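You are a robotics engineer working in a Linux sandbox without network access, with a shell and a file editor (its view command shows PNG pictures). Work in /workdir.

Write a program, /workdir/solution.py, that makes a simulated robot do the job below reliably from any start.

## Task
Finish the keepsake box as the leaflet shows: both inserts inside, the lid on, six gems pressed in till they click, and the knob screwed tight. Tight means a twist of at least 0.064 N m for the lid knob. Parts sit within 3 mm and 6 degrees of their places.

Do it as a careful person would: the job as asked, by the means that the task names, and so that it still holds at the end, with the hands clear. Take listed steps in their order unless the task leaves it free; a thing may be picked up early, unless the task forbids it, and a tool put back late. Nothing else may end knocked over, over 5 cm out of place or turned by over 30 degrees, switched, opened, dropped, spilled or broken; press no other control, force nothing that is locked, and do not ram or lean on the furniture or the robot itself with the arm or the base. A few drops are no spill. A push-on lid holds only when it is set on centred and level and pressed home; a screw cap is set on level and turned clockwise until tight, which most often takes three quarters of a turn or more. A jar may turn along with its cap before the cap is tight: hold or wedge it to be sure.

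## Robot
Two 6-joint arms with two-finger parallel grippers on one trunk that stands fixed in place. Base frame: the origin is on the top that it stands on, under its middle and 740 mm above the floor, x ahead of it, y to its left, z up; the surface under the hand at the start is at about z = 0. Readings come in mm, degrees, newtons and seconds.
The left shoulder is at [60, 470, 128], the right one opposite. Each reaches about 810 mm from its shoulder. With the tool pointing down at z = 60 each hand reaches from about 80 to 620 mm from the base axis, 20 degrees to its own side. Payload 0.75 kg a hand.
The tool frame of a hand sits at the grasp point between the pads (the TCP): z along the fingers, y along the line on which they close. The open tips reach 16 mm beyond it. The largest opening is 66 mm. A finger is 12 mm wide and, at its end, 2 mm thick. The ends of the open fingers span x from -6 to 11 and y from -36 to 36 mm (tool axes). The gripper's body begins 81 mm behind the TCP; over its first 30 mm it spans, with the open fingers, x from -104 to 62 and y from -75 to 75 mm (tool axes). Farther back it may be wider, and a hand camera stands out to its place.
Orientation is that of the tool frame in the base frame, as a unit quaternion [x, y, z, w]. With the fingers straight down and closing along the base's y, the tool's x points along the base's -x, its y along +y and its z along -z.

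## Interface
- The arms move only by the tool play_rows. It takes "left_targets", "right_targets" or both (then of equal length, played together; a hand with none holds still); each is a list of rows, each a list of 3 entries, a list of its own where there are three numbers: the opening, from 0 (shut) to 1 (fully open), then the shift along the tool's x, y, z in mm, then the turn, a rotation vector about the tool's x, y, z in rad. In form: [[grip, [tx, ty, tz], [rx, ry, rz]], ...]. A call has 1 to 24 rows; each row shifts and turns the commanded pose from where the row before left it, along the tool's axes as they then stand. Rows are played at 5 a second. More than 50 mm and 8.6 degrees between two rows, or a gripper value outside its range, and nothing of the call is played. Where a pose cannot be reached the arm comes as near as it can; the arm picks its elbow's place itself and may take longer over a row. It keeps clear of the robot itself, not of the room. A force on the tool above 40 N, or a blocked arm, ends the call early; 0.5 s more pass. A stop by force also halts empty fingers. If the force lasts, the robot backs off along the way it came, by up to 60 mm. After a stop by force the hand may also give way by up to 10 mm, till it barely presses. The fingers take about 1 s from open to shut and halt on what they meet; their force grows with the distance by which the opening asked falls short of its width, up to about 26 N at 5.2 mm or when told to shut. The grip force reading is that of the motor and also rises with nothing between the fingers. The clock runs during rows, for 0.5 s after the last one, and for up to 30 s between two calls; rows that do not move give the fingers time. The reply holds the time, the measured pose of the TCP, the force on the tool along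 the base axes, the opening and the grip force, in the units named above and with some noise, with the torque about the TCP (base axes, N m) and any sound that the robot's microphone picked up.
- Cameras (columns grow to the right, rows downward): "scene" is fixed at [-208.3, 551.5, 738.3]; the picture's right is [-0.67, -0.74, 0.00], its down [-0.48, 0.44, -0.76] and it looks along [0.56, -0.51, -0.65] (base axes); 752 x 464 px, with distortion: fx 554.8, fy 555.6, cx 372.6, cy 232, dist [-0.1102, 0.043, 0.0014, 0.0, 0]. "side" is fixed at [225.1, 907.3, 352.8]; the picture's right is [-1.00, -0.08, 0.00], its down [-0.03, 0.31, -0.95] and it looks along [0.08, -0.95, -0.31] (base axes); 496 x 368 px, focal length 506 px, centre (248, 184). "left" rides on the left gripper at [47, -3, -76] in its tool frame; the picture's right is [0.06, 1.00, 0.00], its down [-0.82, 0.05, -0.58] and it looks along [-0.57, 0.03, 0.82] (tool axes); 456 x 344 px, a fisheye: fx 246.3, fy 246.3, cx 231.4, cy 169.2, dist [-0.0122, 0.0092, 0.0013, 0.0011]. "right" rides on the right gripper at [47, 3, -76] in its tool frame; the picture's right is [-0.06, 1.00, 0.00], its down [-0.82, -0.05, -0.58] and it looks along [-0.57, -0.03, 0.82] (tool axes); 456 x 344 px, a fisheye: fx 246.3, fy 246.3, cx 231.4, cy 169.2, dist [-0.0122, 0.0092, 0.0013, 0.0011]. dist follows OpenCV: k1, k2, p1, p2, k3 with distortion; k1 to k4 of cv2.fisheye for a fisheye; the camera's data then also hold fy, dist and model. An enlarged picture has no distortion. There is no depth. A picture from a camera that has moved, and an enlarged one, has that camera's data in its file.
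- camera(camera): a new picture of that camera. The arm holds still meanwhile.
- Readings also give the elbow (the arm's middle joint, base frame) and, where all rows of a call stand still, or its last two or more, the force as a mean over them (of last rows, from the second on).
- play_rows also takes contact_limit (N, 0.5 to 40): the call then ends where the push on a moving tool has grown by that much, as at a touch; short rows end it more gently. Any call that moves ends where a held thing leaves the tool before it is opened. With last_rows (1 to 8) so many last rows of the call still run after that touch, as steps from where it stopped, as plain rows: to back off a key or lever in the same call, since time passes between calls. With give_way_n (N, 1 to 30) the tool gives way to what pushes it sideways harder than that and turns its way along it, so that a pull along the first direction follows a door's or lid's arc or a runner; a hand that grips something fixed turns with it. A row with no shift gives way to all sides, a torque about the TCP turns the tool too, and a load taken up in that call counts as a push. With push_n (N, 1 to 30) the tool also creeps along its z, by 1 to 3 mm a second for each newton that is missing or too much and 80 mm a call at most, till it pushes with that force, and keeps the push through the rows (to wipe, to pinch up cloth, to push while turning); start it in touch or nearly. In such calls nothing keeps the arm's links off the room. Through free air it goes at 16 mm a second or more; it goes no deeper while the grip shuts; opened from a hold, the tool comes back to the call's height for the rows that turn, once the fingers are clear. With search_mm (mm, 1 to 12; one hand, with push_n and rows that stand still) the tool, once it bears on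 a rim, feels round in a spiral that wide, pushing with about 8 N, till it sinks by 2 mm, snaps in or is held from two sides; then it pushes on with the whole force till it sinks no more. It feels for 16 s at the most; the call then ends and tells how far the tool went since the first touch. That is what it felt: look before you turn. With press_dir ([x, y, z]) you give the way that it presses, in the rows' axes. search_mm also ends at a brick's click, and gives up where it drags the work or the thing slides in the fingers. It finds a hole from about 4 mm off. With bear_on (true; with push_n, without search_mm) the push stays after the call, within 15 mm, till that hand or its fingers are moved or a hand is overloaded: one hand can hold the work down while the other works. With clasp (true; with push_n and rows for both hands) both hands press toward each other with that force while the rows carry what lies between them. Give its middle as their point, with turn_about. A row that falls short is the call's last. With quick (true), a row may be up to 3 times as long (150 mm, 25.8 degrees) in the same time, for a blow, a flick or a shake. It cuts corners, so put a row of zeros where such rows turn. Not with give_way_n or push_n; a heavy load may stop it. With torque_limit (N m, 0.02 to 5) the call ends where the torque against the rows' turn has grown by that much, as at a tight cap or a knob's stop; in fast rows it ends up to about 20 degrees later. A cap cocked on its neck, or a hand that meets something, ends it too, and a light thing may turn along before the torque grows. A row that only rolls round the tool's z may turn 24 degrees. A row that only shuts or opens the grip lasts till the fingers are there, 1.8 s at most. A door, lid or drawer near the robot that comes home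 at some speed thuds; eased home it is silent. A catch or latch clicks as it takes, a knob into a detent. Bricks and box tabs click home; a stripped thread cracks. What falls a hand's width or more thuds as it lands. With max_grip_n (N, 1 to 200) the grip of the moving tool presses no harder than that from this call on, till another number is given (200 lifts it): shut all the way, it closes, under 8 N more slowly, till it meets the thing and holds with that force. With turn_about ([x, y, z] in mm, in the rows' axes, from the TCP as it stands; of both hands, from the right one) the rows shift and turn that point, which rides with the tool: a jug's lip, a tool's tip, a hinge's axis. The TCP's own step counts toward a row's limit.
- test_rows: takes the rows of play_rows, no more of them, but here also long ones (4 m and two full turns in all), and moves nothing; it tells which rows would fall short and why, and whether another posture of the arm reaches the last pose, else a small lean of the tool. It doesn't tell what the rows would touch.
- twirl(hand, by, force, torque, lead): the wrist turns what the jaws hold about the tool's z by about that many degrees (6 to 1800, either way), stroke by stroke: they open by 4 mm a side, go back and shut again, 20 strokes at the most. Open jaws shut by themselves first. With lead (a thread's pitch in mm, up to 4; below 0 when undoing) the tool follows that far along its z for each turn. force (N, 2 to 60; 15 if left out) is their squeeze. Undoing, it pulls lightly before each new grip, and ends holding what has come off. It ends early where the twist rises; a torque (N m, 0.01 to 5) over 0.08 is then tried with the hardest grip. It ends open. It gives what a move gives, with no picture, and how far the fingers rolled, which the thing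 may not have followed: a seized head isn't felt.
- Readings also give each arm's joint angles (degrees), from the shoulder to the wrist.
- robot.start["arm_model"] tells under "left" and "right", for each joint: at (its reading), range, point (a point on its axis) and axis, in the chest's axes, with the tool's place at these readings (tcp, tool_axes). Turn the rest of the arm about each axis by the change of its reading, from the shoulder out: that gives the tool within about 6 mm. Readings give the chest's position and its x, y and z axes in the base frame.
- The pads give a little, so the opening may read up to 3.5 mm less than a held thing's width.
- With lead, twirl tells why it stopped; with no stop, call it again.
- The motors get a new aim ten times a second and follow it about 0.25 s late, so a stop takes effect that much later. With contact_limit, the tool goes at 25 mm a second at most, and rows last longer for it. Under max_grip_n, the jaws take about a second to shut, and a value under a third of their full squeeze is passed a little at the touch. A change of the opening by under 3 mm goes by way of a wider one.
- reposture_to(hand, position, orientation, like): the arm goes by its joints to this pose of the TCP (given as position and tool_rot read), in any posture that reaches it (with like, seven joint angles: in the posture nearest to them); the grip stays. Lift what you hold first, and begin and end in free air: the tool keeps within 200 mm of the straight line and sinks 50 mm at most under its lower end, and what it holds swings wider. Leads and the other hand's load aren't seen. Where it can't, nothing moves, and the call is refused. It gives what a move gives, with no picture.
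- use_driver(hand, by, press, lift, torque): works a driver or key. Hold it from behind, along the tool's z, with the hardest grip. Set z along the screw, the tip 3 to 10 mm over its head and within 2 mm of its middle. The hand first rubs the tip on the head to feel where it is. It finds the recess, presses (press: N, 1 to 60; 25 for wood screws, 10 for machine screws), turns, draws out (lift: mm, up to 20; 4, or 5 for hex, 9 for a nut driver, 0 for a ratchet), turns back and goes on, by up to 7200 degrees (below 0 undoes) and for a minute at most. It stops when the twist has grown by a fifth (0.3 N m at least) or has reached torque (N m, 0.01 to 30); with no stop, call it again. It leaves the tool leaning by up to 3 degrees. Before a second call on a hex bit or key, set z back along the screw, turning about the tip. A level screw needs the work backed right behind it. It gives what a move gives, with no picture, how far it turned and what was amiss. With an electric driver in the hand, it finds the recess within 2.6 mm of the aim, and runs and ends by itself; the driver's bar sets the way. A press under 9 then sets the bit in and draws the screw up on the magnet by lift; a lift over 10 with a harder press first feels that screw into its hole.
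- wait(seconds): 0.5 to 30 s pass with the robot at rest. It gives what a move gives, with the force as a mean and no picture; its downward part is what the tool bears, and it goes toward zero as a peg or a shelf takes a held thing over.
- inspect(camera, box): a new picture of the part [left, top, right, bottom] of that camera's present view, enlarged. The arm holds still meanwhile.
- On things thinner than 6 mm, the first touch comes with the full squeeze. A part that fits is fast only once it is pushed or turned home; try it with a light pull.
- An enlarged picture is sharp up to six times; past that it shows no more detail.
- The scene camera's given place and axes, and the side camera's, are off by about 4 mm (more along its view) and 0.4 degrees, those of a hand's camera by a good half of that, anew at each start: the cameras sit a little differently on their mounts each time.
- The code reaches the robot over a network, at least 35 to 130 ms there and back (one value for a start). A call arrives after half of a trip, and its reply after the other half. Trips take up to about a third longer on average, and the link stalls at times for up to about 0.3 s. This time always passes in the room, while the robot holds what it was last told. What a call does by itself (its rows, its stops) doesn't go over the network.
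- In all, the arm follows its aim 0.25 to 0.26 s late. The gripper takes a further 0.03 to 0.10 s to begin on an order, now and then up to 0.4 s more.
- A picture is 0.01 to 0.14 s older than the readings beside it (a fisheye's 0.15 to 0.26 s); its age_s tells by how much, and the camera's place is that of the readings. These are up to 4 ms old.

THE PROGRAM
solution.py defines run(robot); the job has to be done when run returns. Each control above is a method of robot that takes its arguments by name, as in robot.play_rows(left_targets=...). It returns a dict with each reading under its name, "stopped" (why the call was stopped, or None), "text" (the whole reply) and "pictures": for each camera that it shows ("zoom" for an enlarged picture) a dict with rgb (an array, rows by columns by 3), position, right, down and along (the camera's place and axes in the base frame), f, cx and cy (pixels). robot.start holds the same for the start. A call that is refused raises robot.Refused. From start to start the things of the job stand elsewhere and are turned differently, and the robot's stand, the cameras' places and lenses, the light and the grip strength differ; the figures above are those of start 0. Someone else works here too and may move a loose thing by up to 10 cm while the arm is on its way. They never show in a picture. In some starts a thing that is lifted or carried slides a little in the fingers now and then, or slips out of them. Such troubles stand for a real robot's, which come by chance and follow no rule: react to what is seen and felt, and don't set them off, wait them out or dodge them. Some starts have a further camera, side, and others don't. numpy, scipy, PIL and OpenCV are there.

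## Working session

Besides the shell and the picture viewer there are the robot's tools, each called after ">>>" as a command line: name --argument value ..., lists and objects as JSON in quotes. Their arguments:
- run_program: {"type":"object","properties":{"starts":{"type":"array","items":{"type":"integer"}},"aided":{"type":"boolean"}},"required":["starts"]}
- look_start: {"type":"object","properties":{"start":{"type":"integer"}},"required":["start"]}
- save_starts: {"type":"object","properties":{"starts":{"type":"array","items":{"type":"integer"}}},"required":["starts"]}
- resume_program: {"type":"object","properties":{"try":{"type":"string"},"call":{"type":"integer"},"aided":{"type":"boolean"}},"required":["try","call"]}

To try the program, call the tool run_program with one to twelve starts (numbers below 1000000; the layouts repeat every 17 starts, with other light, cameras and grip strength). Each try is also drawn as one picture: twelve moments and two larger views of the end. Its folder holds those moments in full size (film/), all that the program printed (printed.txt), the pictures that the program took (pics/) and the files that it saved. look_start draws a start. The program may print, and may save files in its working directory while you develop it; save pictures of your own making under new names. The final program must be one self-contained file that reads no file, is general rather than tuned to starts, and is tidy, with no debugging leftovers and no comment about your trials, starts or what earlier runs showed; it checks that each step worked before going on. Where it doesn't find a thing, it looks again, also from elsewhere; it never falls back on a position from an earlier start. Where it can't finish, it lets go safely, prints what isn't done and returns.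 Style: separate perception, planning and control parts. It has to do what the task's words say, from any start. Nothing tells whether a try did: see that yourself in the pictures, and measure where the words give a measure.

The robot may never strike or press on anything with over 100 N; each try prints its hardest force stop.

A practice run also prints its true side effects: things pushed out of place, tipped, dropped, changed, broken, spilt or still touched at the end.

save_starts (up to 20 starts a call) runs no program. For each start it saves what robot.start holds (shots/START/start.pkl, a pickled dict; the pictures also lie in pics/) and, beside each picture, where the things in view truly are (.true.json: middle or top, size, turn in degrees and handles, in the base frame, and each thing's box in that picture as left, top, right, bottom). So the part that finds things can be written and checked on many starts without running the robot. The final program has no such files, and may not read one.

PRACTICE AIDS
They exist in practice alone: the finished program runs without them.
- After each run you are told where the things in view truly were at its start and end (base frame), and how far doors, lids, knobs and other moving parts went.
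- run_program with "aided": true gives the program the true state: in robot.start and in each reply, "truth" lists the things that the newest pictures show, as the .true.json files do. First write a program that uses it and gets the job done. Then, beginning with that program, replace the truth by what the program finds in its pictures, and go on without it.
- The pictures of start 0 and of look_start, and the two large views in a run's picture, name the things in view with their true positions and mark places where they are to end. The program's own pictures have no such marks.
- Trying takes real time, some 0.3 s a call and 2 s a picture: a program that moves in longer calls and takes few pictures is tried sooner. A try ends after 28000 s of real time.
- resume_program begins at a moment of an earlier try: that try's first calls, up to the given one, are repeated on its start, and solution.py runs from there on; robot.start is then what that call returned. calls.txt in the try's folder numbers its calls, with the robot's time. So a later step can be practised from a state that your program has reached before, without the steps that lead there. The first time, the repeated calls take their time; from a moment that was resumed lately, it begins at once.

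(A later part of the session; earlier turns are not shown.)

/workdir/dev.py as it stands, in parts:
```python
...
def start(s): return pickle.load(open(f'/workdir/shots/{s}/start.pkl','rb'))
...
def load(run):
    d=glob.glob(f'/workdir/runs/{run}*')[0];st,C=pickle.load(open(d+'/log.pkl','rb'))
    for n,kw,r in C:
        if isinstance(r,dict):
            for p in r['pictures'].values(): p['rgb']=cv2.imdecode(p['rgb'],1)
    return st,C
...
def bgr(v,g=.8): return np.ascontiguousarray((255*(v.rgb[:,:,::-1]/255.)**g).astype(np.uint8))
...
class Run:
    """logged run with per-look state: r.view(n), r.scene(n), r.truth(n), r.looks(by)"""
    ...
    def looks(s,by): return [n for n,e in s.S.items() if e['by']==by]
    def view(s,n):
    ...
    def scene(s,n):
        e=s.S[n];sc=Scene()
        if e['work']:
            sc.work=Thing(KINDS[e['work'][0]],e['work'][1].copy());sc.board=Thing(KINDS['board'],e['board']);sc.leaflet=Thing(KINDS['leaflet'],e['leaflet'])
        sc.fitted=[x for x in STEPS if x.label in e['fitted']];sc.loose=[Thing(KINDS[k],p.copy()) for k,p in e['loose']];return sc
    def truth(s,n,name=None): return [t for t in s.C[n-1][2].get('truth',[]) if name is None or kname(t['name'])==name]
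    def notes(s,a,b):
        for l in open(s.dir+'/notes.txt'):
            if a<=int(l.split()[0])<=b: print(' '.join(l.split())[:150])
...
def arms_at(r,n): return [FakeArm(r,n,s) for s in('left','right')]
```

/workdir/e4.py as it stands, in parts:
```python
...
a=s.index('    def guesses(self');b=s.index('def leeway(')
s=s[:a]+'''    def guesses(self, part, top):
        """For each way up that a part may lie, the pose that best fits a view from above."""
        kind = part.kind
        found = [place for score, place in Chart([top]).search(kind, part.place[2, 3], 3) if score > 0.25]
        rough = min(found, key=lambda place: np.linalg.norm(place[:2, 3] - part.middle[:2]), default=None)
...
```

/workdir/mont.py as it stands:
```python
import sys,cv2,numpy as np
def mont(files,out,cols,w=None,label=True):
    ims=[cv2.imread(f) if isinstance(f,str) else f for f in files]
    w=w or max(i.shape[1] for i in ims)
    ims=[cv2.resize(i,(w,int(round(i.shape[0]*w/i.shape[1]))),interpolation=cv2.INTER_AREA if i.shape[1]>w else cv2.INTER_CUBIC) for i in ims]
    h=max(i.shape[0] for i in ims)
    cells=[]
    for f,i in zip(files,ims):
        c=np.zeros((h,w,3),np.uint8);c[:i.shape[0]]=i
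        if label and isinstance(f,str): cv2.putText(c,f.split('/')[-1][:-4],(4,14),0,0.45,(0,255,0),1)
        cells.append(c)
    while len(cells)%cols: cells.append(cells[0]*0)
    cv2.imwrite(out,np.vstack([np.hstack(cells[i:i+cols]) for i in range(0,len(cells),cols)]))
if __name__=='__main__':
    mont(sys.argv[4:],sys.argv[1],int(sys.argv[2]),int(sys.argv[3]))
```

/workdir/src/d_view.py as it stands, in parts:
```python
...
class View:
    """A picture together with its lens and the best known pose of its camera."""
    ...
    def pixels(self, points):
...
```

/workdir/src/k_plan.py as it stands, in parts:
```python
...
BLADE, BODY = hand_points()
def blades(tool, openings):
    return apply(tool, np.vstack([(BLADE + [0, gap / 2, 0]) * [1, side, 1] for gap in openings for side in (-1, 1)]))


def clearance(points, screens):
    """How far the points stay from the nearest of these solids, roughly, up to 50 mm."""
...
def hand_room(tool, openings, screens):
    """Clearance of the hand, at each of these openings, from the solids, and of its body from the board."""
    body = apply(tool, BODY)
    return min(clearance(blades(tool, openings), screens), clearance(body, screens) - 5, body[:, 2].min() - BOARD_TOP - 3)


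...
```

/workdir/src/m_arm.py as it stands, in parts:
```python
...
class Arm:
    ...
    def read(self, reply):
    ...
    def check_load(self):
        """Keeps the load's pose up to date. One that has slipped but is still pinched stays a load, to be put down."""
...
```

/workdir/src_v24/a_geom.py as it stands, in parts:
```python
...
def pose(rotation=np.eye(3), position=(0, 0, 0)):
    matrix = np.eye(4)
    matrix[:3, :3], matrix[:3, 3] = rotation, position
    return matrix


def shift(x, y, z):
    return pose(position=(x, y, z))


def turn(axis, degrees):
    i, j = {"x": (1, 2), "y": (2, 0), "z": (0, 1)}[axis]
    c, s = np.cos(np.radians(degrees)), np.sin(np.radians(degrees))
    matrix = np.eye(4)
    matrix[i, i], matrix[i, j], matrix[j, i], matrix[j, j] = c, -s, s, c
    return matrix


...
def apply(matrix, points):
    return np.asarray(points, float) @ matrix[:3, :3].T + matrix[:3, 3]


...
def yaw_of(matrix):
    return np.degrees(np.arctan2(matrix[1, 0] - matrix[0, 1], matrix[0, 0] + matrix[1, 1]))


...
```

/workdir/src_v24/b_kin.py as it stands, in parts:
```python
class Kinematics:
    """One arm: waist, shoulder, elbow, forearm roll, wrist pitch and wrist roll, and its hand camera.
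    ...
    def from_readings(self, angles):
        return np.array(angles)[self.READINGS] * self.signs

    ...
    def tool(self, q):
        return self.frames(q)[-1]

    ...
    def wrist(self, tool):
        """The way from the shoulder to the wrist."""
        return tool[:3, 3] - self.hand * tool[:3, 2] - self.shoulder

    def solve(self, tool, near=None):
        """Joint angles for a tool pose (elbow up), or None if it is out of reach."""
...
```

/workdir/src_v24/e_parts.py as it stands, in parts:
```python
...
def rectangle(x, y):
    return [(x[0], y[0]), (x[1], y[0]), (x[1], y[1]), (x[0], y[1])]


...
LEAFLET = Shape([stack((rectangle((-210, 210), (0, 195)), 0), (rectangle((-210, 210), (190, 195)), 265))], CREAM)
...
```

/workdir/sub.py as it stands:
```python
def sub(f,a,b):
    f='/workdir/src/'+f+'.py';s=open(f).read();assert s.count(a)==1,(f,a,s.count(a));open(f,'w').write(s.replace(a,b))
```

```bash
cd /workdir && export OMP_NUM_THREADS=1; python3 - <<'E'
from sub import sub
sub('m_arm','self.check_load()','''self.check_load(gone="left the tool" in str(reply["stopped"]))''')
sub('m_arm','def check_load(self):','def check_load(self, gone):')
sub('m_arm','if self.width < load.width - 4:','if gone or self.width < load.width - 4:')
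sub('m_arm','load if self.width > 3 else None','None if gone or self.width < 3 else load')
E
python3 - <<'E'
from dev import *
r=Run('025_start149')
def ov(n): return [(tuple(map(int,t['centre'])),t['tilt'],int(t['yaw'])) for t in r.truth(n,'oval gem')]
for l in open(r.dir+'/notes.txt'):
    n=int(l.split()[0])
    if (228<n<251 or 330<n<720) and any(w in l for w in('examine','SETB','PLAN','gripped','hold','REPLY','entry',' down','DRAG','found oval','tip press','seated')): 
        print(' '.join(l.split())[:100],ov(n) if any(w in l for w in ('entry','down','SETB','examine')) else '')
E
```

```text
229 gripped 14.40 16.00 
231 hold [-1.06 0.36 -1.05 0.13 -0.53 -0.53] 14.40 
233 hold [-1.51 0.65 -1.05 0.18 -0.09 -0.78] 14.40 
236 hold [-1.79 0.65 -1.05 0.14 0.68 -1. ] 14.40 
240 entry [-0.1 0.85 0.04 0.19 -0.07 -0.07] [((313, 122, 68), 1, -88), ((421, -128, 14), 0, 116)]
244 down [ 0.49 0.42 0.76 0.76 0.28 -0.07] [((313, 122, 65), 1, -88), ((421, -128, 14), 0, 116)]
250 seated oval gem [0.23 0.26 0.2 0.2 0.22 0.1 0.16 0.13 0.2 ] 8.9833456e-08 
250 SETBACK the left oval gem the oval gem isn't in its seat [((317, 128, 67), 0, -124), ((421, -128, 14), 0, 116)]
334 examine oval gem left [0.86 0.86 0.37] [ 0.33 179.53 82.78] [((405, 138, 14), 0, -89), ((421, -128, 14), 0, 116)]
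337 PLAN the left oval gem left 0 0 True 3.48 [314.24 118.58 58.2 ] 0.64 
346 gripped 14.40 16.00 
348 hold [ 0.14 0.49 0.1 -0.01 1.24 0.84] 14.40 
350 hold [ 0.29 0.53 0.1 -0.03 2.84 1.4 ] 14.40 
352 hold [ 0.46 0.54 0.1 -0.01 4.66 1.32] 14.40 
355 entry [-0.32 1.36 -1.7 0.11 2.01 0.31] [((312, 123, 67), 3, -86), ((421, -128, 14), 0, 116)]
359 down [ 1.57 0.45 -0.57 0.45 2.01 0.33] [((314, 123, 65), 3, -86), ((421, -128, 14), 0, 116)]
365 seated oval gem [0.45 0.39 0.34 0.41 0.34 0.38 0.44 0.42] 9.668231e-09 
365 SETBACK the left oval gem the oval gem isn't in its seat [((315, 124, 66), 16, -114), ((421, -128, 14), 0, 116)]
389 found oval gem 0.95 [314. 122. 57.] 
389 found oval gem 0.86 [ 420. -132. 4.] 
395 seated oval gem [0.46 0.41 0.21 0.43 0.35 0.35 0.5 0.35] 1.4659847e-07 
397 examine oval gem left [0.86 0.86 0.57] [ 0.02 163.6 91.42] [((315, 124, 66), 16, -114), ((421, -128, 14), 0, 116)]
404 SETBACK the left oval gem no hand can take the oval gem where it lies [((315, 124, 66), 16, -114), ((421, -128, 14), 0, 116)]
427 found oval gem 0.83 [ 420. -132. 4.] 
427 found oval gem 0.94 [314. 122. 57.] 
432 seated oval gem [0.48 0.38 0.48 0.42 0.36 0.35 0.41 0.36] 1.7297806e-07 
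436 examine oval gem right [0.73 0.81 0.32] [ 0.03 179.93 89.58] [((315, 124, 66), 16, -114), ((421, -128, 14), 0, 116)]
444 PLAN the left oval gem right 0 -3 False 7.53 [223.63 49.99 8. ] 0.00 
454 gripped 14.40 16.00 
456 hold [ 1.2 -0.09 -0.97 -0.15 1.07 0.36] 14.40 
462 set down [ 2.2 0.1 0.78 -0.21 -1.14 0.12] [((315, 124, 66), 16, -114), ((223, 52, 14), 1, 90)]
466 examine oval gem right [0.78 0.8 0.34] [ 0.14 179.87 89.65] [((315, 124, 66), 16, -114), ((223, 52, 14), 0, 90)]
470 PLAN the left oval gem left 0 0 True 3.52 [314.52 119.08 58.3 ] 0.65 
480 gripped 14.80 16.00 
482 hold [ 0.45 0.17 0.17 0.29 0.96 -0.87] 14.80 
484 hold [-0.18 0.25 0.17 0.3 1.07 -0.68] 14.80 
486 hold [ 0.21 0.32 0.17 0.24 1.62 -0.44] 14.80 
488 entry [ 1.29 -1.67 9.38 -1.42 0.23 -0.19] [((315, 123, 65), 14, -112), ((313, 120, 78), 3, 91)]
489 down [ 2.07 -3.99 11.91 -1.08 0.36 -0.31] [((315, 123, 64), 12, -108), ((314, 118, 77), 5, 90)]
490 REPLY left snap None [] 
491 SETBACK the right oval gem no loose oval gem is in sight [((314, 123, 64), 0, -90), ((311, 123, 76), 0, 83)]
513 found oval gem 0.50 [272. 528. 4.] 
521 examine oval gem left [0.18 0.17 0.44] [ 0.04 179.95 92.65] [((314, 123, 64), 0, -90), ((311, 123, 76), 0, 83)]
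525 PLAN the right oval gem left 270 -57 False 18.26 [305.5 411.23 9.94] 15.00 
537 gripped 3.20 27.00 
538 SETBACK the right oval gem the fingers missed the oval gem [((314, 123, 64), 0, -90), ((311, 123, 76), 0, 83)]
562 found oval gem 0.39 [332. 520. 4.] 
571 examine oval gem left [0.14 0.16 0.22] [ 0.01 179.97 93.22] [((314, 123, 64), 0, -90), ((311, 123, 76), 0, 83)]
571 SETBACK the right oval gem what was taken for the oval gem is something else [((314, 123, 64), 0, -90), ((311, 123, 76), 0, 83)]
594 found oval gem 0.44 [266. 524. 4.] 
602 examine oval gem left [0.19 0.19 0.37] [ 0.03 180. 88.02] [((314, 123, 64), 0, -90), ((311, 123, 76), 0, 83)]
609 PLAN the right oval gem left 270 -57 False 21.41 [305.5 411.23 9.94] 15.00 
615 SETBACK the right oval gem the oval gem isn't where it was [((314, 123, 64), 0, -90), ((311, 123, 76), 0, 83)]
639 found oval gem 0.37 [332. 518. 4.] 
647 examine oval gem left [0.17 0.16 0.2 ] [ 0. 179.97 90.52] [((314, 123, 64), 0, -90), ((311, 123, 76), 0, 83)]
647 SETBACK the right oval gem what was taken for the oval gem is something else [((314, 123, 64), 0, -90), ((311, 123, 76), 0, 83)]
671 found oval gem 0.38 [314. 112. 57.] 
679 examine oval gem left [0.71 0.71 0.38] [ 0.43 179.55 93.61] [((314, 123, 64), 0, -90), ((311, 123, 76), 0, 83)]
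682 PLAN the right oval gem left 0 0 True 5.34 [315.5 47.94 58.27] 0.49 
692 gripped 14.40 16.00 
694 hold [-2.38 0.84 0.29 0.16 0.68 -1.08] 14.40 
696 hold [-2.41 0.83 0.29 0.24 0.49 -1.59] 14.40 
698 hold [-2.18 0.88 0.29 0.13 1.1 -1.17] 14.40 
701 entry [ 0.41 0.72 -1.47 0.11 0.02 -0.08] [((314, 123, 64), 0, -91), ((315, 51, 66), 1, 90)]
702 REPLY left snap None [] 
702 down [ 1.02 0.13 0.18 0.23 0.02 -0.08] [((314, 123, 64), 0, -91), ((315, 51, 64), 1, 90)]
707 examine square gem right [0.82 0.82 0.67] [ 0.42 179.66 91.87] [((314, 123, 64), 0, -91), ((315, 51, 64), 0, 90)]
710 PLAN the left square gem right 0 3 False 7.51 [223.72 29.78 8. ] 0.00 
```

```bash
cd /workdir && export OMP_NUM_THREADS=1; python3 - <<'E'
from dev import *
import re
def show(name,key,kind,back=45):
    r=Run(name);L=open(r.dir+'/notes.txt').read().split('\n');n0=[int(l.split()[0]) for l in L if key in l][0];print(name,key)
    for l in L[:-1]:
        n=int(l.split()[0])
        if n0-back<=n<=n0 and any(w in l for w in('examine','lies','PLAN','gripped','hold','REPLY','entry',' down','lowered','tip press','seated','pressed')):
            T=r.truth(n,kind);p=r.C[n-1][2];print('  ',' '.join(l.split())[:90],[(tuple(map(int,t['centre'])),t['tilt'],int(t['yaw'])) for t in T] if any(w in l for w in('lies','lowered','gripped','down','press','seated')) else '')
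show('025_start151','fingers missed','square gem',22)
show('025_start152','fingers missed','oval gem',22)
show('025_start164',"doesn't click",'round gem',24)
r=Run('025_start152');last=None
for n in range(1,len(r.C)):
    T=r.truth(n,'leaflet') if not isinstance(r.C[n-1][2],str) else []
    if T:
        if last and T[0]['centre']!=last[1]: print('leaflet',last,n,T[0]['centre'],T[0]['yaw'])
        last=(n,T[0]['centre'])
E
```

```text
025_start151 fingers missed
   337 seated square gem [0.79 0.71 0.61 0.57] 1.0158206e-22 [((422, 58, 14), 0, 83), ((319, 149, 65), 0, -92)]
   342 REPLY left snap None [] 
   342 tip press [-1.05 -1.24 0.11 0.07 0.03 -0.09] 1 [((422, 58, 14), 0, 83), ((319, 149, 63), 0, -92)]
   345 examine square gem left [0.83 0.83 0.69] [ 0.63 179.46 88.63] 
   348 lies [419.05 58.4 14.5 ] 0.63 -7.40 [((422, 58, 14), 0, 83), ((319, 149, 64), 0, -92)]
   348 PLAN the right square gem left 270 0 True 3.52 [316.6 24.34 58.1 ] 0.22 
   357 lowered [-1.43 1.13 -3.43 0.52 0.19 0.23] [((393, 117, 14), 0, 100), ((319, 149, 64), 0, -92)]
   358 gripped 0.00 15.60 [((393, 117, 14), 0, 100), ((319, 149, 64), 0, -92)]
025_start152 fingers missed
   239 set down [ 1.19 -0.07 0.76 -0.25 -0.61 0.26] [((318, 123, 64), 0, 92), ((407, 75, 15), 4, -1)]
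   245 examine oval gem left [0.65 0.61 0.42] [ 0.2 179.96 83.95] 
   249 lies [415.1 75.25 14.42] 0.20 87.49 [((318, 123, 64), 0, 92), ((407, 75, 14), 0, 0)]
   249 PLAN the right oval gem left 180 0 True 3.48 [324.67 51.45 57.08] 0.63 
   257 lowered [-0.58 -0.87 0.28 -0.01 0.09 0.05] [((318, 123, 64), 0, 92), ((422, 152, 14), 0, -1)]
   258 gripped 0.00 16.00 [((318, 123, 64), 0, 92), ((422, 152, 14), 0, -1)]
025_start164 doesn't click
   422 gripped 13.10 14.57 [((332, -490, 6), 0, -28), ((275, -19, 15), 1, -65)]
   424 hold [-1.23 0.31 -1.64 -0.14 0.93 0.04] 13.10 
   426 hold [-1.33 0.13 -1.64 -0.18 0.77 0.04] 13.10 
   428 hold [-1.71 0.28 -1.64 -0.14 -0.41 0.01] 13.10 
   433 entry [-1.52 0.92 -0.48 0.17 0.21 -0.13] 
   434 down [-0.91 -0.47 2.06 0.2 0.05 -0.13] [((332, -490, 6), 0, -28), ((365, 30, 65), 0, -65)]
   440 seated round gem [0.82 0.42 0.61 0.78 0.77] 3.7157199e-07 [((332, -490, 6), 0, -28), ((366, 29, 65), 0, -39)]
   445 REPLY left snap None [] 
   445 tip press [ 1.14 -0.24 1.03 -0.34 -0.34 -0.02] 1 [((332, -490, 6), 0, -28), ((366, 29, 64), 0, -39)]
   446 REPLY left pop None [] 
leaflet (233, [552.0, 109.0, 133.0]) 234 [553.0, 117.0, 133.0] -89.0
```

```bash
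cd /workdir && export OMP_NUM_THREADS=1; python3 - <<'E'
from dev import *
r=Run('025_start152');r.notes(218,240)
n0=max(k for k in r.S if k<=234);sc=r.scene(n0);e=r.S[n0];side=e['side'];A=[a for a in arms_at(r,n0) if a.side==side][0]
print(side,sc.leaflet.place[:3,3].round(),yaw_of(sc.leaflet.place),sc.work.place[:3,3].round())
for n in range(231,241):
    nm,kw,c=r.C[n-1]
    if nm!='play_rows': continue
    q=A.model.from_readings(c[side+'_joint angles']);t=A.model.tool(q);print(n,len(kw[side+'_targets']),t[:3,3].round(),'z',t[:3,2].round(2),'x',t[:3,0].round(2),q.round(),'room %.0f'%hand_room(t,(66,),[sc.leaflet.screen]),c[side+'_wrist_force'],c[side+'_elbow'],A.model.wrist(t).round()+A.model.shoulder.round())
E
cat src/b_kin.py | sed -n 1,91p | grep -n "def " ; ls runs/025_start152/film
```

```text
221 side right [1.64 1.17 0.85]
221 lies [ 459.3 -201.46 12.96] 32.56 142.85
221 PLAN the right oval gem right 180 -33 False 12.69 [408.93 74.56 8. ] 0.00
225 fit oval gem 0.72 0.59 120 [ 1.17 1.22 -0. 1.38 -0.53 -0.37]
226 poised 1 1.87 [ 0.83 0.45 -0.04]
227 fit oval gem 0.56 0.51 249 [-0.05 0.48 -0. 2.43 -0.26 -1.51]
228 poised 1 0.14 [-0.11 0.19 -0.12]
230 lowered [ 0.11 0.23 -1.22 -0.02 0.03 -0.01]
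231 gripped 14.20 16.00
233 fit oval gem 0.73 0.41 79 [-0.23 0.79 -0.22 -0.38 -0.43 -0.4 ]
233 hold [ 0.49 0. -1.09 0.07 -0.43 0.55] 14.20
236 poised 1 1.08 [-0.44 -0.54 0.19]
239 set down [ 1.19 -0.07 0.76 -0.25 -0.61 0.26]
right [464. 116.   0.] -90.0 [325.  88.  43.]
231 3 [ 464. -197.   27.] z [-0.08 -0.28 -0.96] x [-0.84  0.54 -0.08] [ 40.  43.  65. -14.  87.  72.] room 12 [-8.0, -7.2, 1.0] [251.1, -312.0, 308.2] [ 480. -142.  218.]
232 9 [ 460. -199.   57.] z [-0.11 -0.3  -0.95] x [-0.84  0.54 -0.07] [ 40.  42.  61. -14.  93.  71.] room 22 [4.7, 4.5, -4.8] [248.0, -313.9, 313.0] [ 482. -139.  247.]
234 24 [431. -34.  91.] z [-0.    0.25 -0.97] x [-0.68 -0.71 -0.18] [48. 40. 57.  6. 74. -5.] room 45 [-9.1, -11.0, -1.0] [219.9, -294.2, 319.9] [432. -84. 285.]
235 19 [415.  67.  64.] z [ 0.02  0.54 -0.84] x [ 0.01 -0.84 -0.54] [ 52.  47.  54.  19.  55. -51.] room 39 [-0.1, -1.5, 3.5] [219.2, -264.1, 289.0] [411. -40. 232.]
236 18 [411.  69.  41.] z [ 0.02  0.54 -0.84] x [ 0.03 -0.84 -0.54] [ 53.  48.  56.  21.  51. -53.] room 29 [2.7, 3.4, -1.4] [219.0, -260.2, 284.1] [408. -39. 209.]
237 7 [411.  69.  32.] z [ 0.01  0.54 -0.84] x [ 0.02 -0.84 -0.54] [ 53.  49.  56.  21.  51. -53.] room 23 [1.6, 2.0, 2.9] [221.0, -259.0, 280.0] [409. -38. 200.]
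238 5 [410.  69.  28.] z [ 0.    0.53 -0.85] x [ 0.02 -0.85 -0.53] [ 53.  50.  56.  21.  51. -54.] room 22 [-8.7, -13.7, 5.1] [222.1, -258.0, 278.1] [409. -38. 197.]
239 5 [410.  69.  29.] z [ 0.01  0.54 -0.84] x [ 0.02 -0.84 -0.54] [ 53.  50.  56.  21.  51. -54.] room 22 [-1.8, -0.8, 6.9] [221.8, -257.9, 277.1] [409. -38. 198.]
240 3 [413.  68.  26.] z [ 0.01  0.53 -0.85] x [ 0.02 -0.85 -0.53] [ 52.  50.  56.  21.  52. -53.] room 18 [0.2, -1.0, 6.1] [222.9, -257.0, 275.0] [411. -38. 195.]
11:    def __init__(self, start, side):
28:    def from_readings(self, angles):
31:    def frames(self, q):
42:    def tool(self, q):
45:    def jacobian(self, q, point):
52:    def wrist(self, tool):
56:    def solve(self, tool, near=None):
76:    def room(self, q):
80:    def line(self, start, end, pace=30.0):
00_0s.png
01_47s.png
02_121s.png
03_178s.png
04_284s.png
05_396s.png
06_616s.png
07_856s.png
08_1056s.png
09_1236s.png
10_1530s.png
11_1701s.png
```

```bash
cd /workdir && export OMP_NUM_THREADS=1; python3 - <<'E'
from dev import *
r=Run('025_start152');sc=r.scene(233);side='right';A=[a for a in arms_at(r,233) if a.side==side][0]
mot=Kinematics(r.st,side);q=mot.from_readings(r.C[231][2][side+'_joint angles']);T=mot.tool(q)
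for i,row in enumerate(r.C[233][1]['right_targets']):
    T=T@pose(Rotation.from_rotvec(row[2]).as_matrix(),row[1]);q=mot.solve(T,near=q);t=A.model.tool(q)
    B=apply(t,BODY);d=[clearance(b[None],[sc.leaflet.screen]) for b in B]
    if i%2==0: print(i,t[:3,3].round(),'blade %.0f'%clearance(blades(t,(16,)),[sc.leaflet.screen]),'body %.0f'%min(d),BODY[np.argmin(d)].round(),B[np.argmin(d)].round())
print(r.truth(233,'leaflet'))
E
rm -f v/a.png; python3 - <<'E'
from dev import *
r=Run('025_start152');ims=[bgr(r.view(n)) for n in r.looks('survey')[5:8]]+[cv2.imread(r.dir+'/film/06_616s.png')]
mont(ims,'v/a.png',2,560)
E
```

```text
0 [ 460. -199.   60.] blade 50 body 27 [-10.  75. -81.] [ 517. -121.  115.]
2 [ 460. -199.   75.] blade 50 body 32 [-10.  75. -81.] [ 518. -121.  130.]
4 [ 460. -196.   79.] blade 50 body 30 [-30.  75. -96.] [ 534. -124.  149.]
6 [ 457. -181.   79.] blade 50 body 33 [-30.  75. -81.] [ 522. -108.  138.]
8 [ 453. -163.   78.] blade 47 body 41 [ -87.   30. -131.] [ 556. -134.  198.]
10 [ 450. -145.   78.] blade 45 body 21 [-106.   30. -111.] [ 566. -114.  179.]
12 [ 447. -127.   78.] blade 49 body 18 [-106.   30.  -92.] [557. -88. 161.]
14 [ 443. -109.   78.] blade 50 body 23 [-106.  -10.  -92.] [554. -99. 164.]
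16 [440. -92.  78.] blade 50 body 24 [-106.  -30.  -92.] [553. -90. 165.]
18 [436. -74.  78.] blade 50 body 30 [-106.  -30.  -92.] [548. -62. 167.]
20 [433. -56.  78.] blade 50 body 38 [-106.  -30.  -92.] [539. -34. 171.]
22 [429. -38.  77.] blade 50 body 49 [-106.  -30.  -92.] [529.  -8. 176.]
[{'name': 'keepsake box leaflet', 'centre': [552.0, 109.0, 133.0], 'size': [420.0, 193.0, 265.0], 'yaw': -90.0, 'tilt': 0, 'foot_top_z': [0.0, 265.0]}]
```

View /workdir/v/a.png

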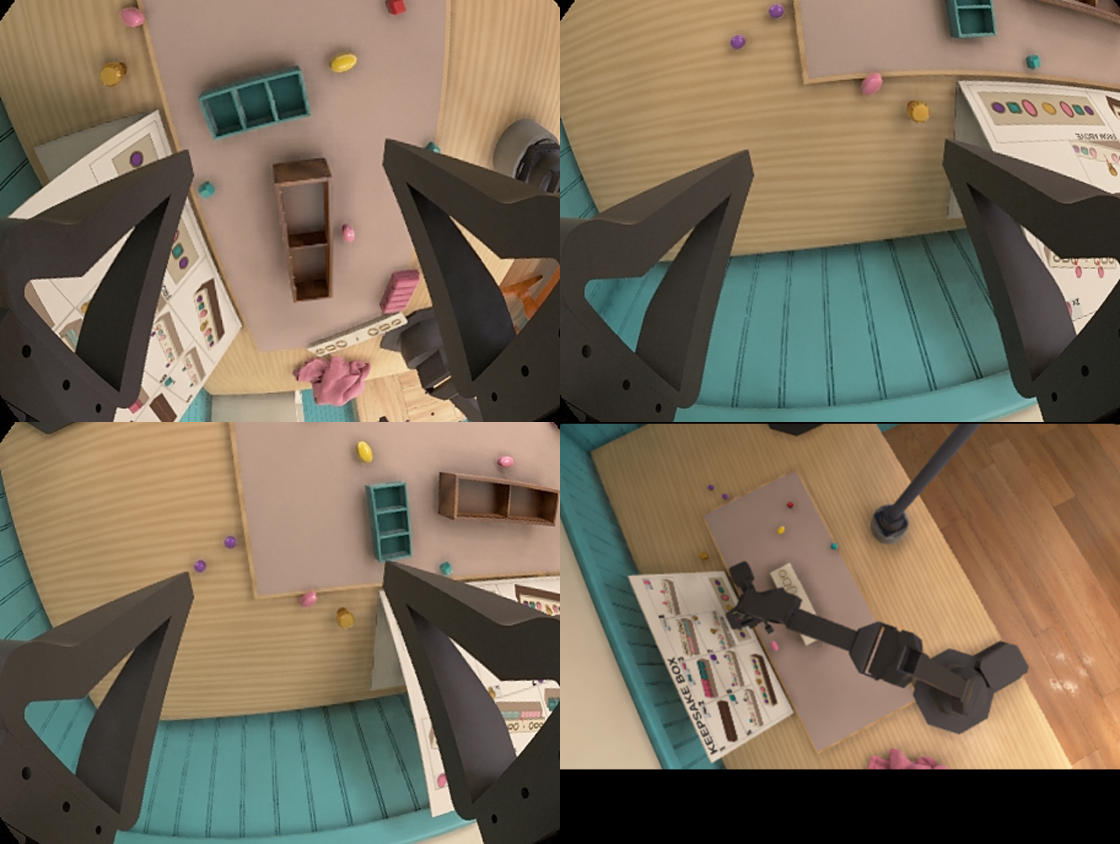

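```bash
cd /workdir && export OMP_NUM_THREADS=1; rm -f v/a.png; python3 - <<'E'
from dev import *
st=start(0);ims=[]
P=shift(600-96.5,37,0)@turn('z',-90);V=LEAFLET.vertices
def wire(v,P):
    im=cv2.resize(bgr(v),None,fx=2,fy=2)
    for a in V:
        for b in V:
            if (a!=b).sum()==1 or (a[0]==b[0] and a[2]!=b[2] and (a[1]==195)==(b[1]==195)):
                p=v.pixels(apply(P,np.linspace(a,b,30)))*2+.5;cv2.polylines(im,[p.astype(np.int32)],False,(0,255,0),1)
    return im
for k in ('scene','side'): ims.append(wire(View(st['pictures'][k]),P))
mont(ims,'v/a.png',2,760)
E
```

```text
(no output)
```

View /workdir/v/a.png

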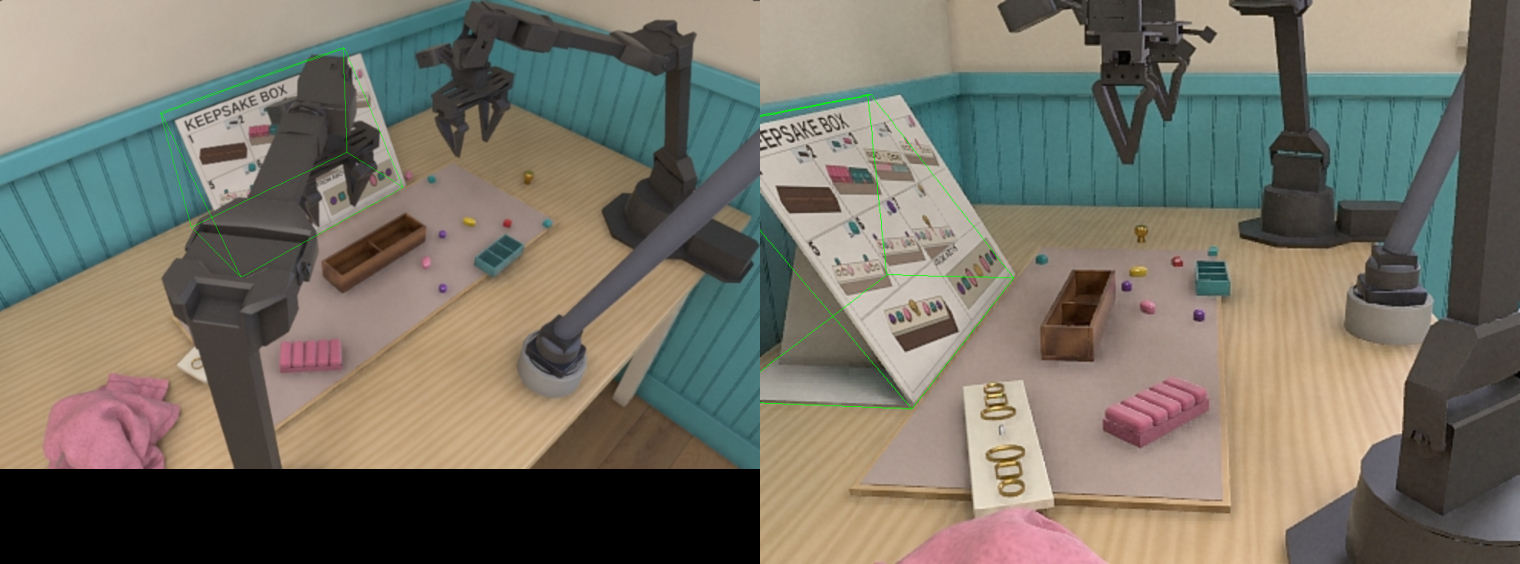

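```bash
cd /workdir && export OMP_NUM_THREADS=1; rm -f v/a.png; python3 - <<'E'
from sub import sub
sub('e_parts','(rectangle((-210, 210), (190, 195)), 265)','(rectangle((-210, 210), (139, 145)), 265)')
E
./mk.sh; python3 - <<'E'
from dev import *
ims=[];V=LEAFLET.vertices
def wire(v,P):
    im=cv2.resize(bgr(v),None,fx=2,fy=2)
    for a in V:
        for b in V:
            if (a!=b).sum()==1 or (a[0]==b[0] and a[2]!=b[2] and (a[1] in(195,145))==(b[1] in(195,145))):
                p=v.pixels(apply(P,np.linspace(a,b,30)))*2+.5;cv2.polylines(im,[p.astype(np.int32)],False,(0,255,0),1)
    return im
st=start(0);P=shift(600-96.5,37,0)@turn('z',-90)
for k in ('scene','side'): ims.append(wire(View(st['pictures'][k]),P))
mont(ims,'v/a.png',2,760)
E
sed -n 42,110p src/g_find.py; cat t37.py
```

```text
    """A picture that is 1 where none of the screens shows, and 0 where one does."""
    columns, rows = np.meshgrid(*[np.arange(0, size, 4) + 1.5 for size in view.size])
    ends = view.eye + view.rays(np.c_[columns.ravel(), rows.ravel()])
    free = np.ones(len(ends), np.float32)
    for (solid, place), grow in [(screen, 1.5) for screen in view.screens] + [(screen, 5.0) for screen in screens]:
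        back = inverse(place)
        free[solid.crossed(apply(back, view.eye), apply(back, ends), grow, beyond=True)] = 0
    return cv2.resize(free.reshape(columns.shape), tuple(view.size.tolist()))


class Chart:
    """The table as from straight above, put together from several views."""

    CELL = 2.0
    CORNER = np.array([0.0, -640.0])
    CELLS = (352, 640)

    def __init__(self, views, board=None):
        self.views = views
        self.shares = [hue_shares(view, board) for view in views]
        self.ignore([])

    def ignore(self, screens):
        self.masks = [unscreened(view, screens) for view in self.views]

    def likeness(self, hue, height):
        """How much each cell of a level plane looks like the colour; near and steep views count most."""
        coarse = np.array(self.CELLS) // 4
        spots = self.CORNER + self.CELL * (np.indices(coarse).reshape(2, -1).T * 4 + 1.5)
        spots = np.c_[spots, np.full(len(spots), height)]
        total, weights = np.zeros(self.CELLS, np.float32), np.full(self.CELLS, 1e-3, np.float32)
        for view, shares, mask in zip(self.views, self.shares, self.masks):
            nearness = (300 * (view.eye[2] - height) / ((spots - view.eye) ** 2).sum(axis=1)) ** 3
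            layers = np.c_[view.pixels(spots), nearness].reshape(*coarse, 3).astype(np.float32)
            columns, rows, nearness = cv2.split(cv2.resize(layers, self.CELLS[::-1]))
            weight = nearness * cv2.remap(mask, columns, rows, cv2.INTER_LINEAR)
            total += weight * cv2.remap(shares[hue], columns, rows, cv2.INTER_LINEAR)
            weights += weight
        return total / weights

    def bands(self, kind, yaw):
        """Weights that average over a band just inside the footprint, and over one outside it."""
        band = min(kind.size[1] / 2, 24 if kind.size[1] > 100 else 12)
        count = int((np.hypot(*np.maximum(-kind.low, kind.high)[:2]) + band + 4) / self.CELL)
        spots = self.CELL * np.mgrid[-count:count + 1, -count:count + 1].reshape(2, -1).T @ turn("z", yaw)[:2, :2]
        if kind.small:
            depth = (1 - np.linalg.norm(spots / kind.high[:2], axis=1)) * kind.high[1]
        else:
            depth = np.minimum(spots - kind.low[:2], kind.high[:2] - spots).min(axis=1)
        inner, outer = (depth > 0) & (depth < band), (depth < -3) & (depth > -3 - band)
        if kind.name == "leaflet":
            inner, outer = inner & (spots[:, 1] < 40), outer & (spots[:, 1] < 40)
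        return [(cells / cells.sum()).reshape(2 * count + 1, -1).astype(np.float32) for cells in (inner, outer)]

    def search(self, kind, foot, count, yaws=None):
        """The places where such a thing, standing at this height, is most likely to be, as (score, place)."""
        height = foot + (0 if kind.name == "leaflet" else 0.75 * kind.high[2])
        likeness = self.likeness(kind.hue, height)
        layers = likeness, likeness + 0.4 * self.likeness("clutter", height)
        if yaws is None:
            yaws = np.arange(0, 180, 1500 / (kind.size[0] + 50)) if kind.period == 180 else [0]
        scores = np.array([np.subtract(*[cv2.filter2D(layer, -1, band, borderType=cv2.BORDER_REPLICATE)
                                         for layer, band in zip(layers, self.bands(kind, yaw))]) for yaw in yaws])
        best = scores.max(axis=0)
        peaks = np.argwhere((best == ndimage.maximum_filter(best, int(kind.size[1] / self.CELL) + 3)) & (best > 0.05))
        peaks = sorted(map(tuple, peaks), key=lambda peak: -best[peak])[:count]
        return [(best[peak], shift(*(self.CORNER + self.CELL * np.array(peak)), foot)
                 @ turn("z", yaws[scores[:, peak[0], peak[1]].argmax()])) for peak in peaks]
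from dev import *
from types import SimpleNamespace as NS
import time
def truths(s):
    seen={}
    for f in glob.glob(f'shots/{s}/pics/*.true.json'):
        d=json.load(open(f));d=d if isinstance(d,list) else d.get('things',d)
        for t in d: seen[(t['name'],tuple(t.get('centre',[0])))]=t
    return list(seen.values())
def scene_of(s):
    T=truths(s);sc=Scene();g=lambda n:[t for t in T if kname(t['name'])==n]
    tp=lambda t:shift(*t['centre'][:2],t['foot_top_z'][0])@turn('z',t['yaw'])
    sc.board=Thing(KINDS['board'],shift(0,0,8)@tp(g('board')[0]));sc.work=Thing(KINDS['box'],tp(g('box')[0]));sc.leaflet=Thing(KINDS['leaflet'],tp(g('leaflet')[0])@shift(0,-96,0))
    for n in STOCK:
        for t in g(n):
            k=KINDS[n];roll={180:180,90:90}.get(t['tilt'],0);A=turn('z',t['yaw']+(90 if k.shape is OVAL else 0))@turn('x',roll)
            L=sc.lies(k,A,np.array(t['centre'],float));P=min(L,key=lambda p:abs(tilt_of(p)-t['tilt'])+abs(apply(p,k.middle)[2]-t['centre'][2])/10)
            sc.loose.append(Thing(k,P))
    return sc
if __name__=='__main__':
  for s in map(int,sys.argv[1:]):
    st=start(s);sc=scene_of(s);arms=[]
    for side in('left','right'):
        m=Kinematics(st,side);arms.append(NS(model=m,side=side,q=m.from_readings(st[side+'_joint angles']),parked=False,barred=[]))
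    out=[];t0=time.time();worst=0
    for step in STEPS:
        c=[t for t in sc.loose if t.kind is step.kind];o=step.kind.name[:3]+':'
        if not c: out.append(o+'unseen')
        else:
          part=min(c,key=lambda t:np.linalg.norm((t.place-sc.work.place@step.seat)[:2,3]))
          for n in range(5):
            scr=sc.screens(part);t1=time.time()
            try: top_vantage(arms,part,scr)
            except Setback: o+='[notop]'
            if part.kind.small and not side_vantage(arms,part,scr,[]): o+='[noside]'
            p=plan_fitting(arms,part,step,sc,scr) or plan_shifting(arms,part,step,sc,scr);worst=max(worst,time.time()-t1)
            if not p: o+='FAIL%s t%d'%(part.place[:2,3].round(),tilt_of(part.place));break
            o+=p.arm.side[0].upper()+('%d'%p.grasp.lean if p.grasp.lean else '')+('g' if p.grasp.opening-p.grasp.width<7.9+0.2 and part.kind.name!='lid' else '')+('(%.0f)'%p.cost if p.cost>8 else '')+' '
            if p.final: break
            R=p.place;ax=R[:3,2];tl=tilt_of(R);part.place=part.kind.laid(nudged(pose(R[:3,:3]),np.r_[0,0,0,unit(np.cross(UP,ax))*np.radians(round(tl/90)*90-tl)]),np.r_[apply(R,part.kind.middle)[:2],8])
          sc.loose.remove(part);out.append(o)
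        sc.fitted.append(step)
        if step.kind.name=='lid': sc.work=Thing(step.kind,sc.work.place@step.seat)
    print(s,'|'.join(out),'%.0fs worst %.0f'%(time.time()-t0,worst),flush=True)
```

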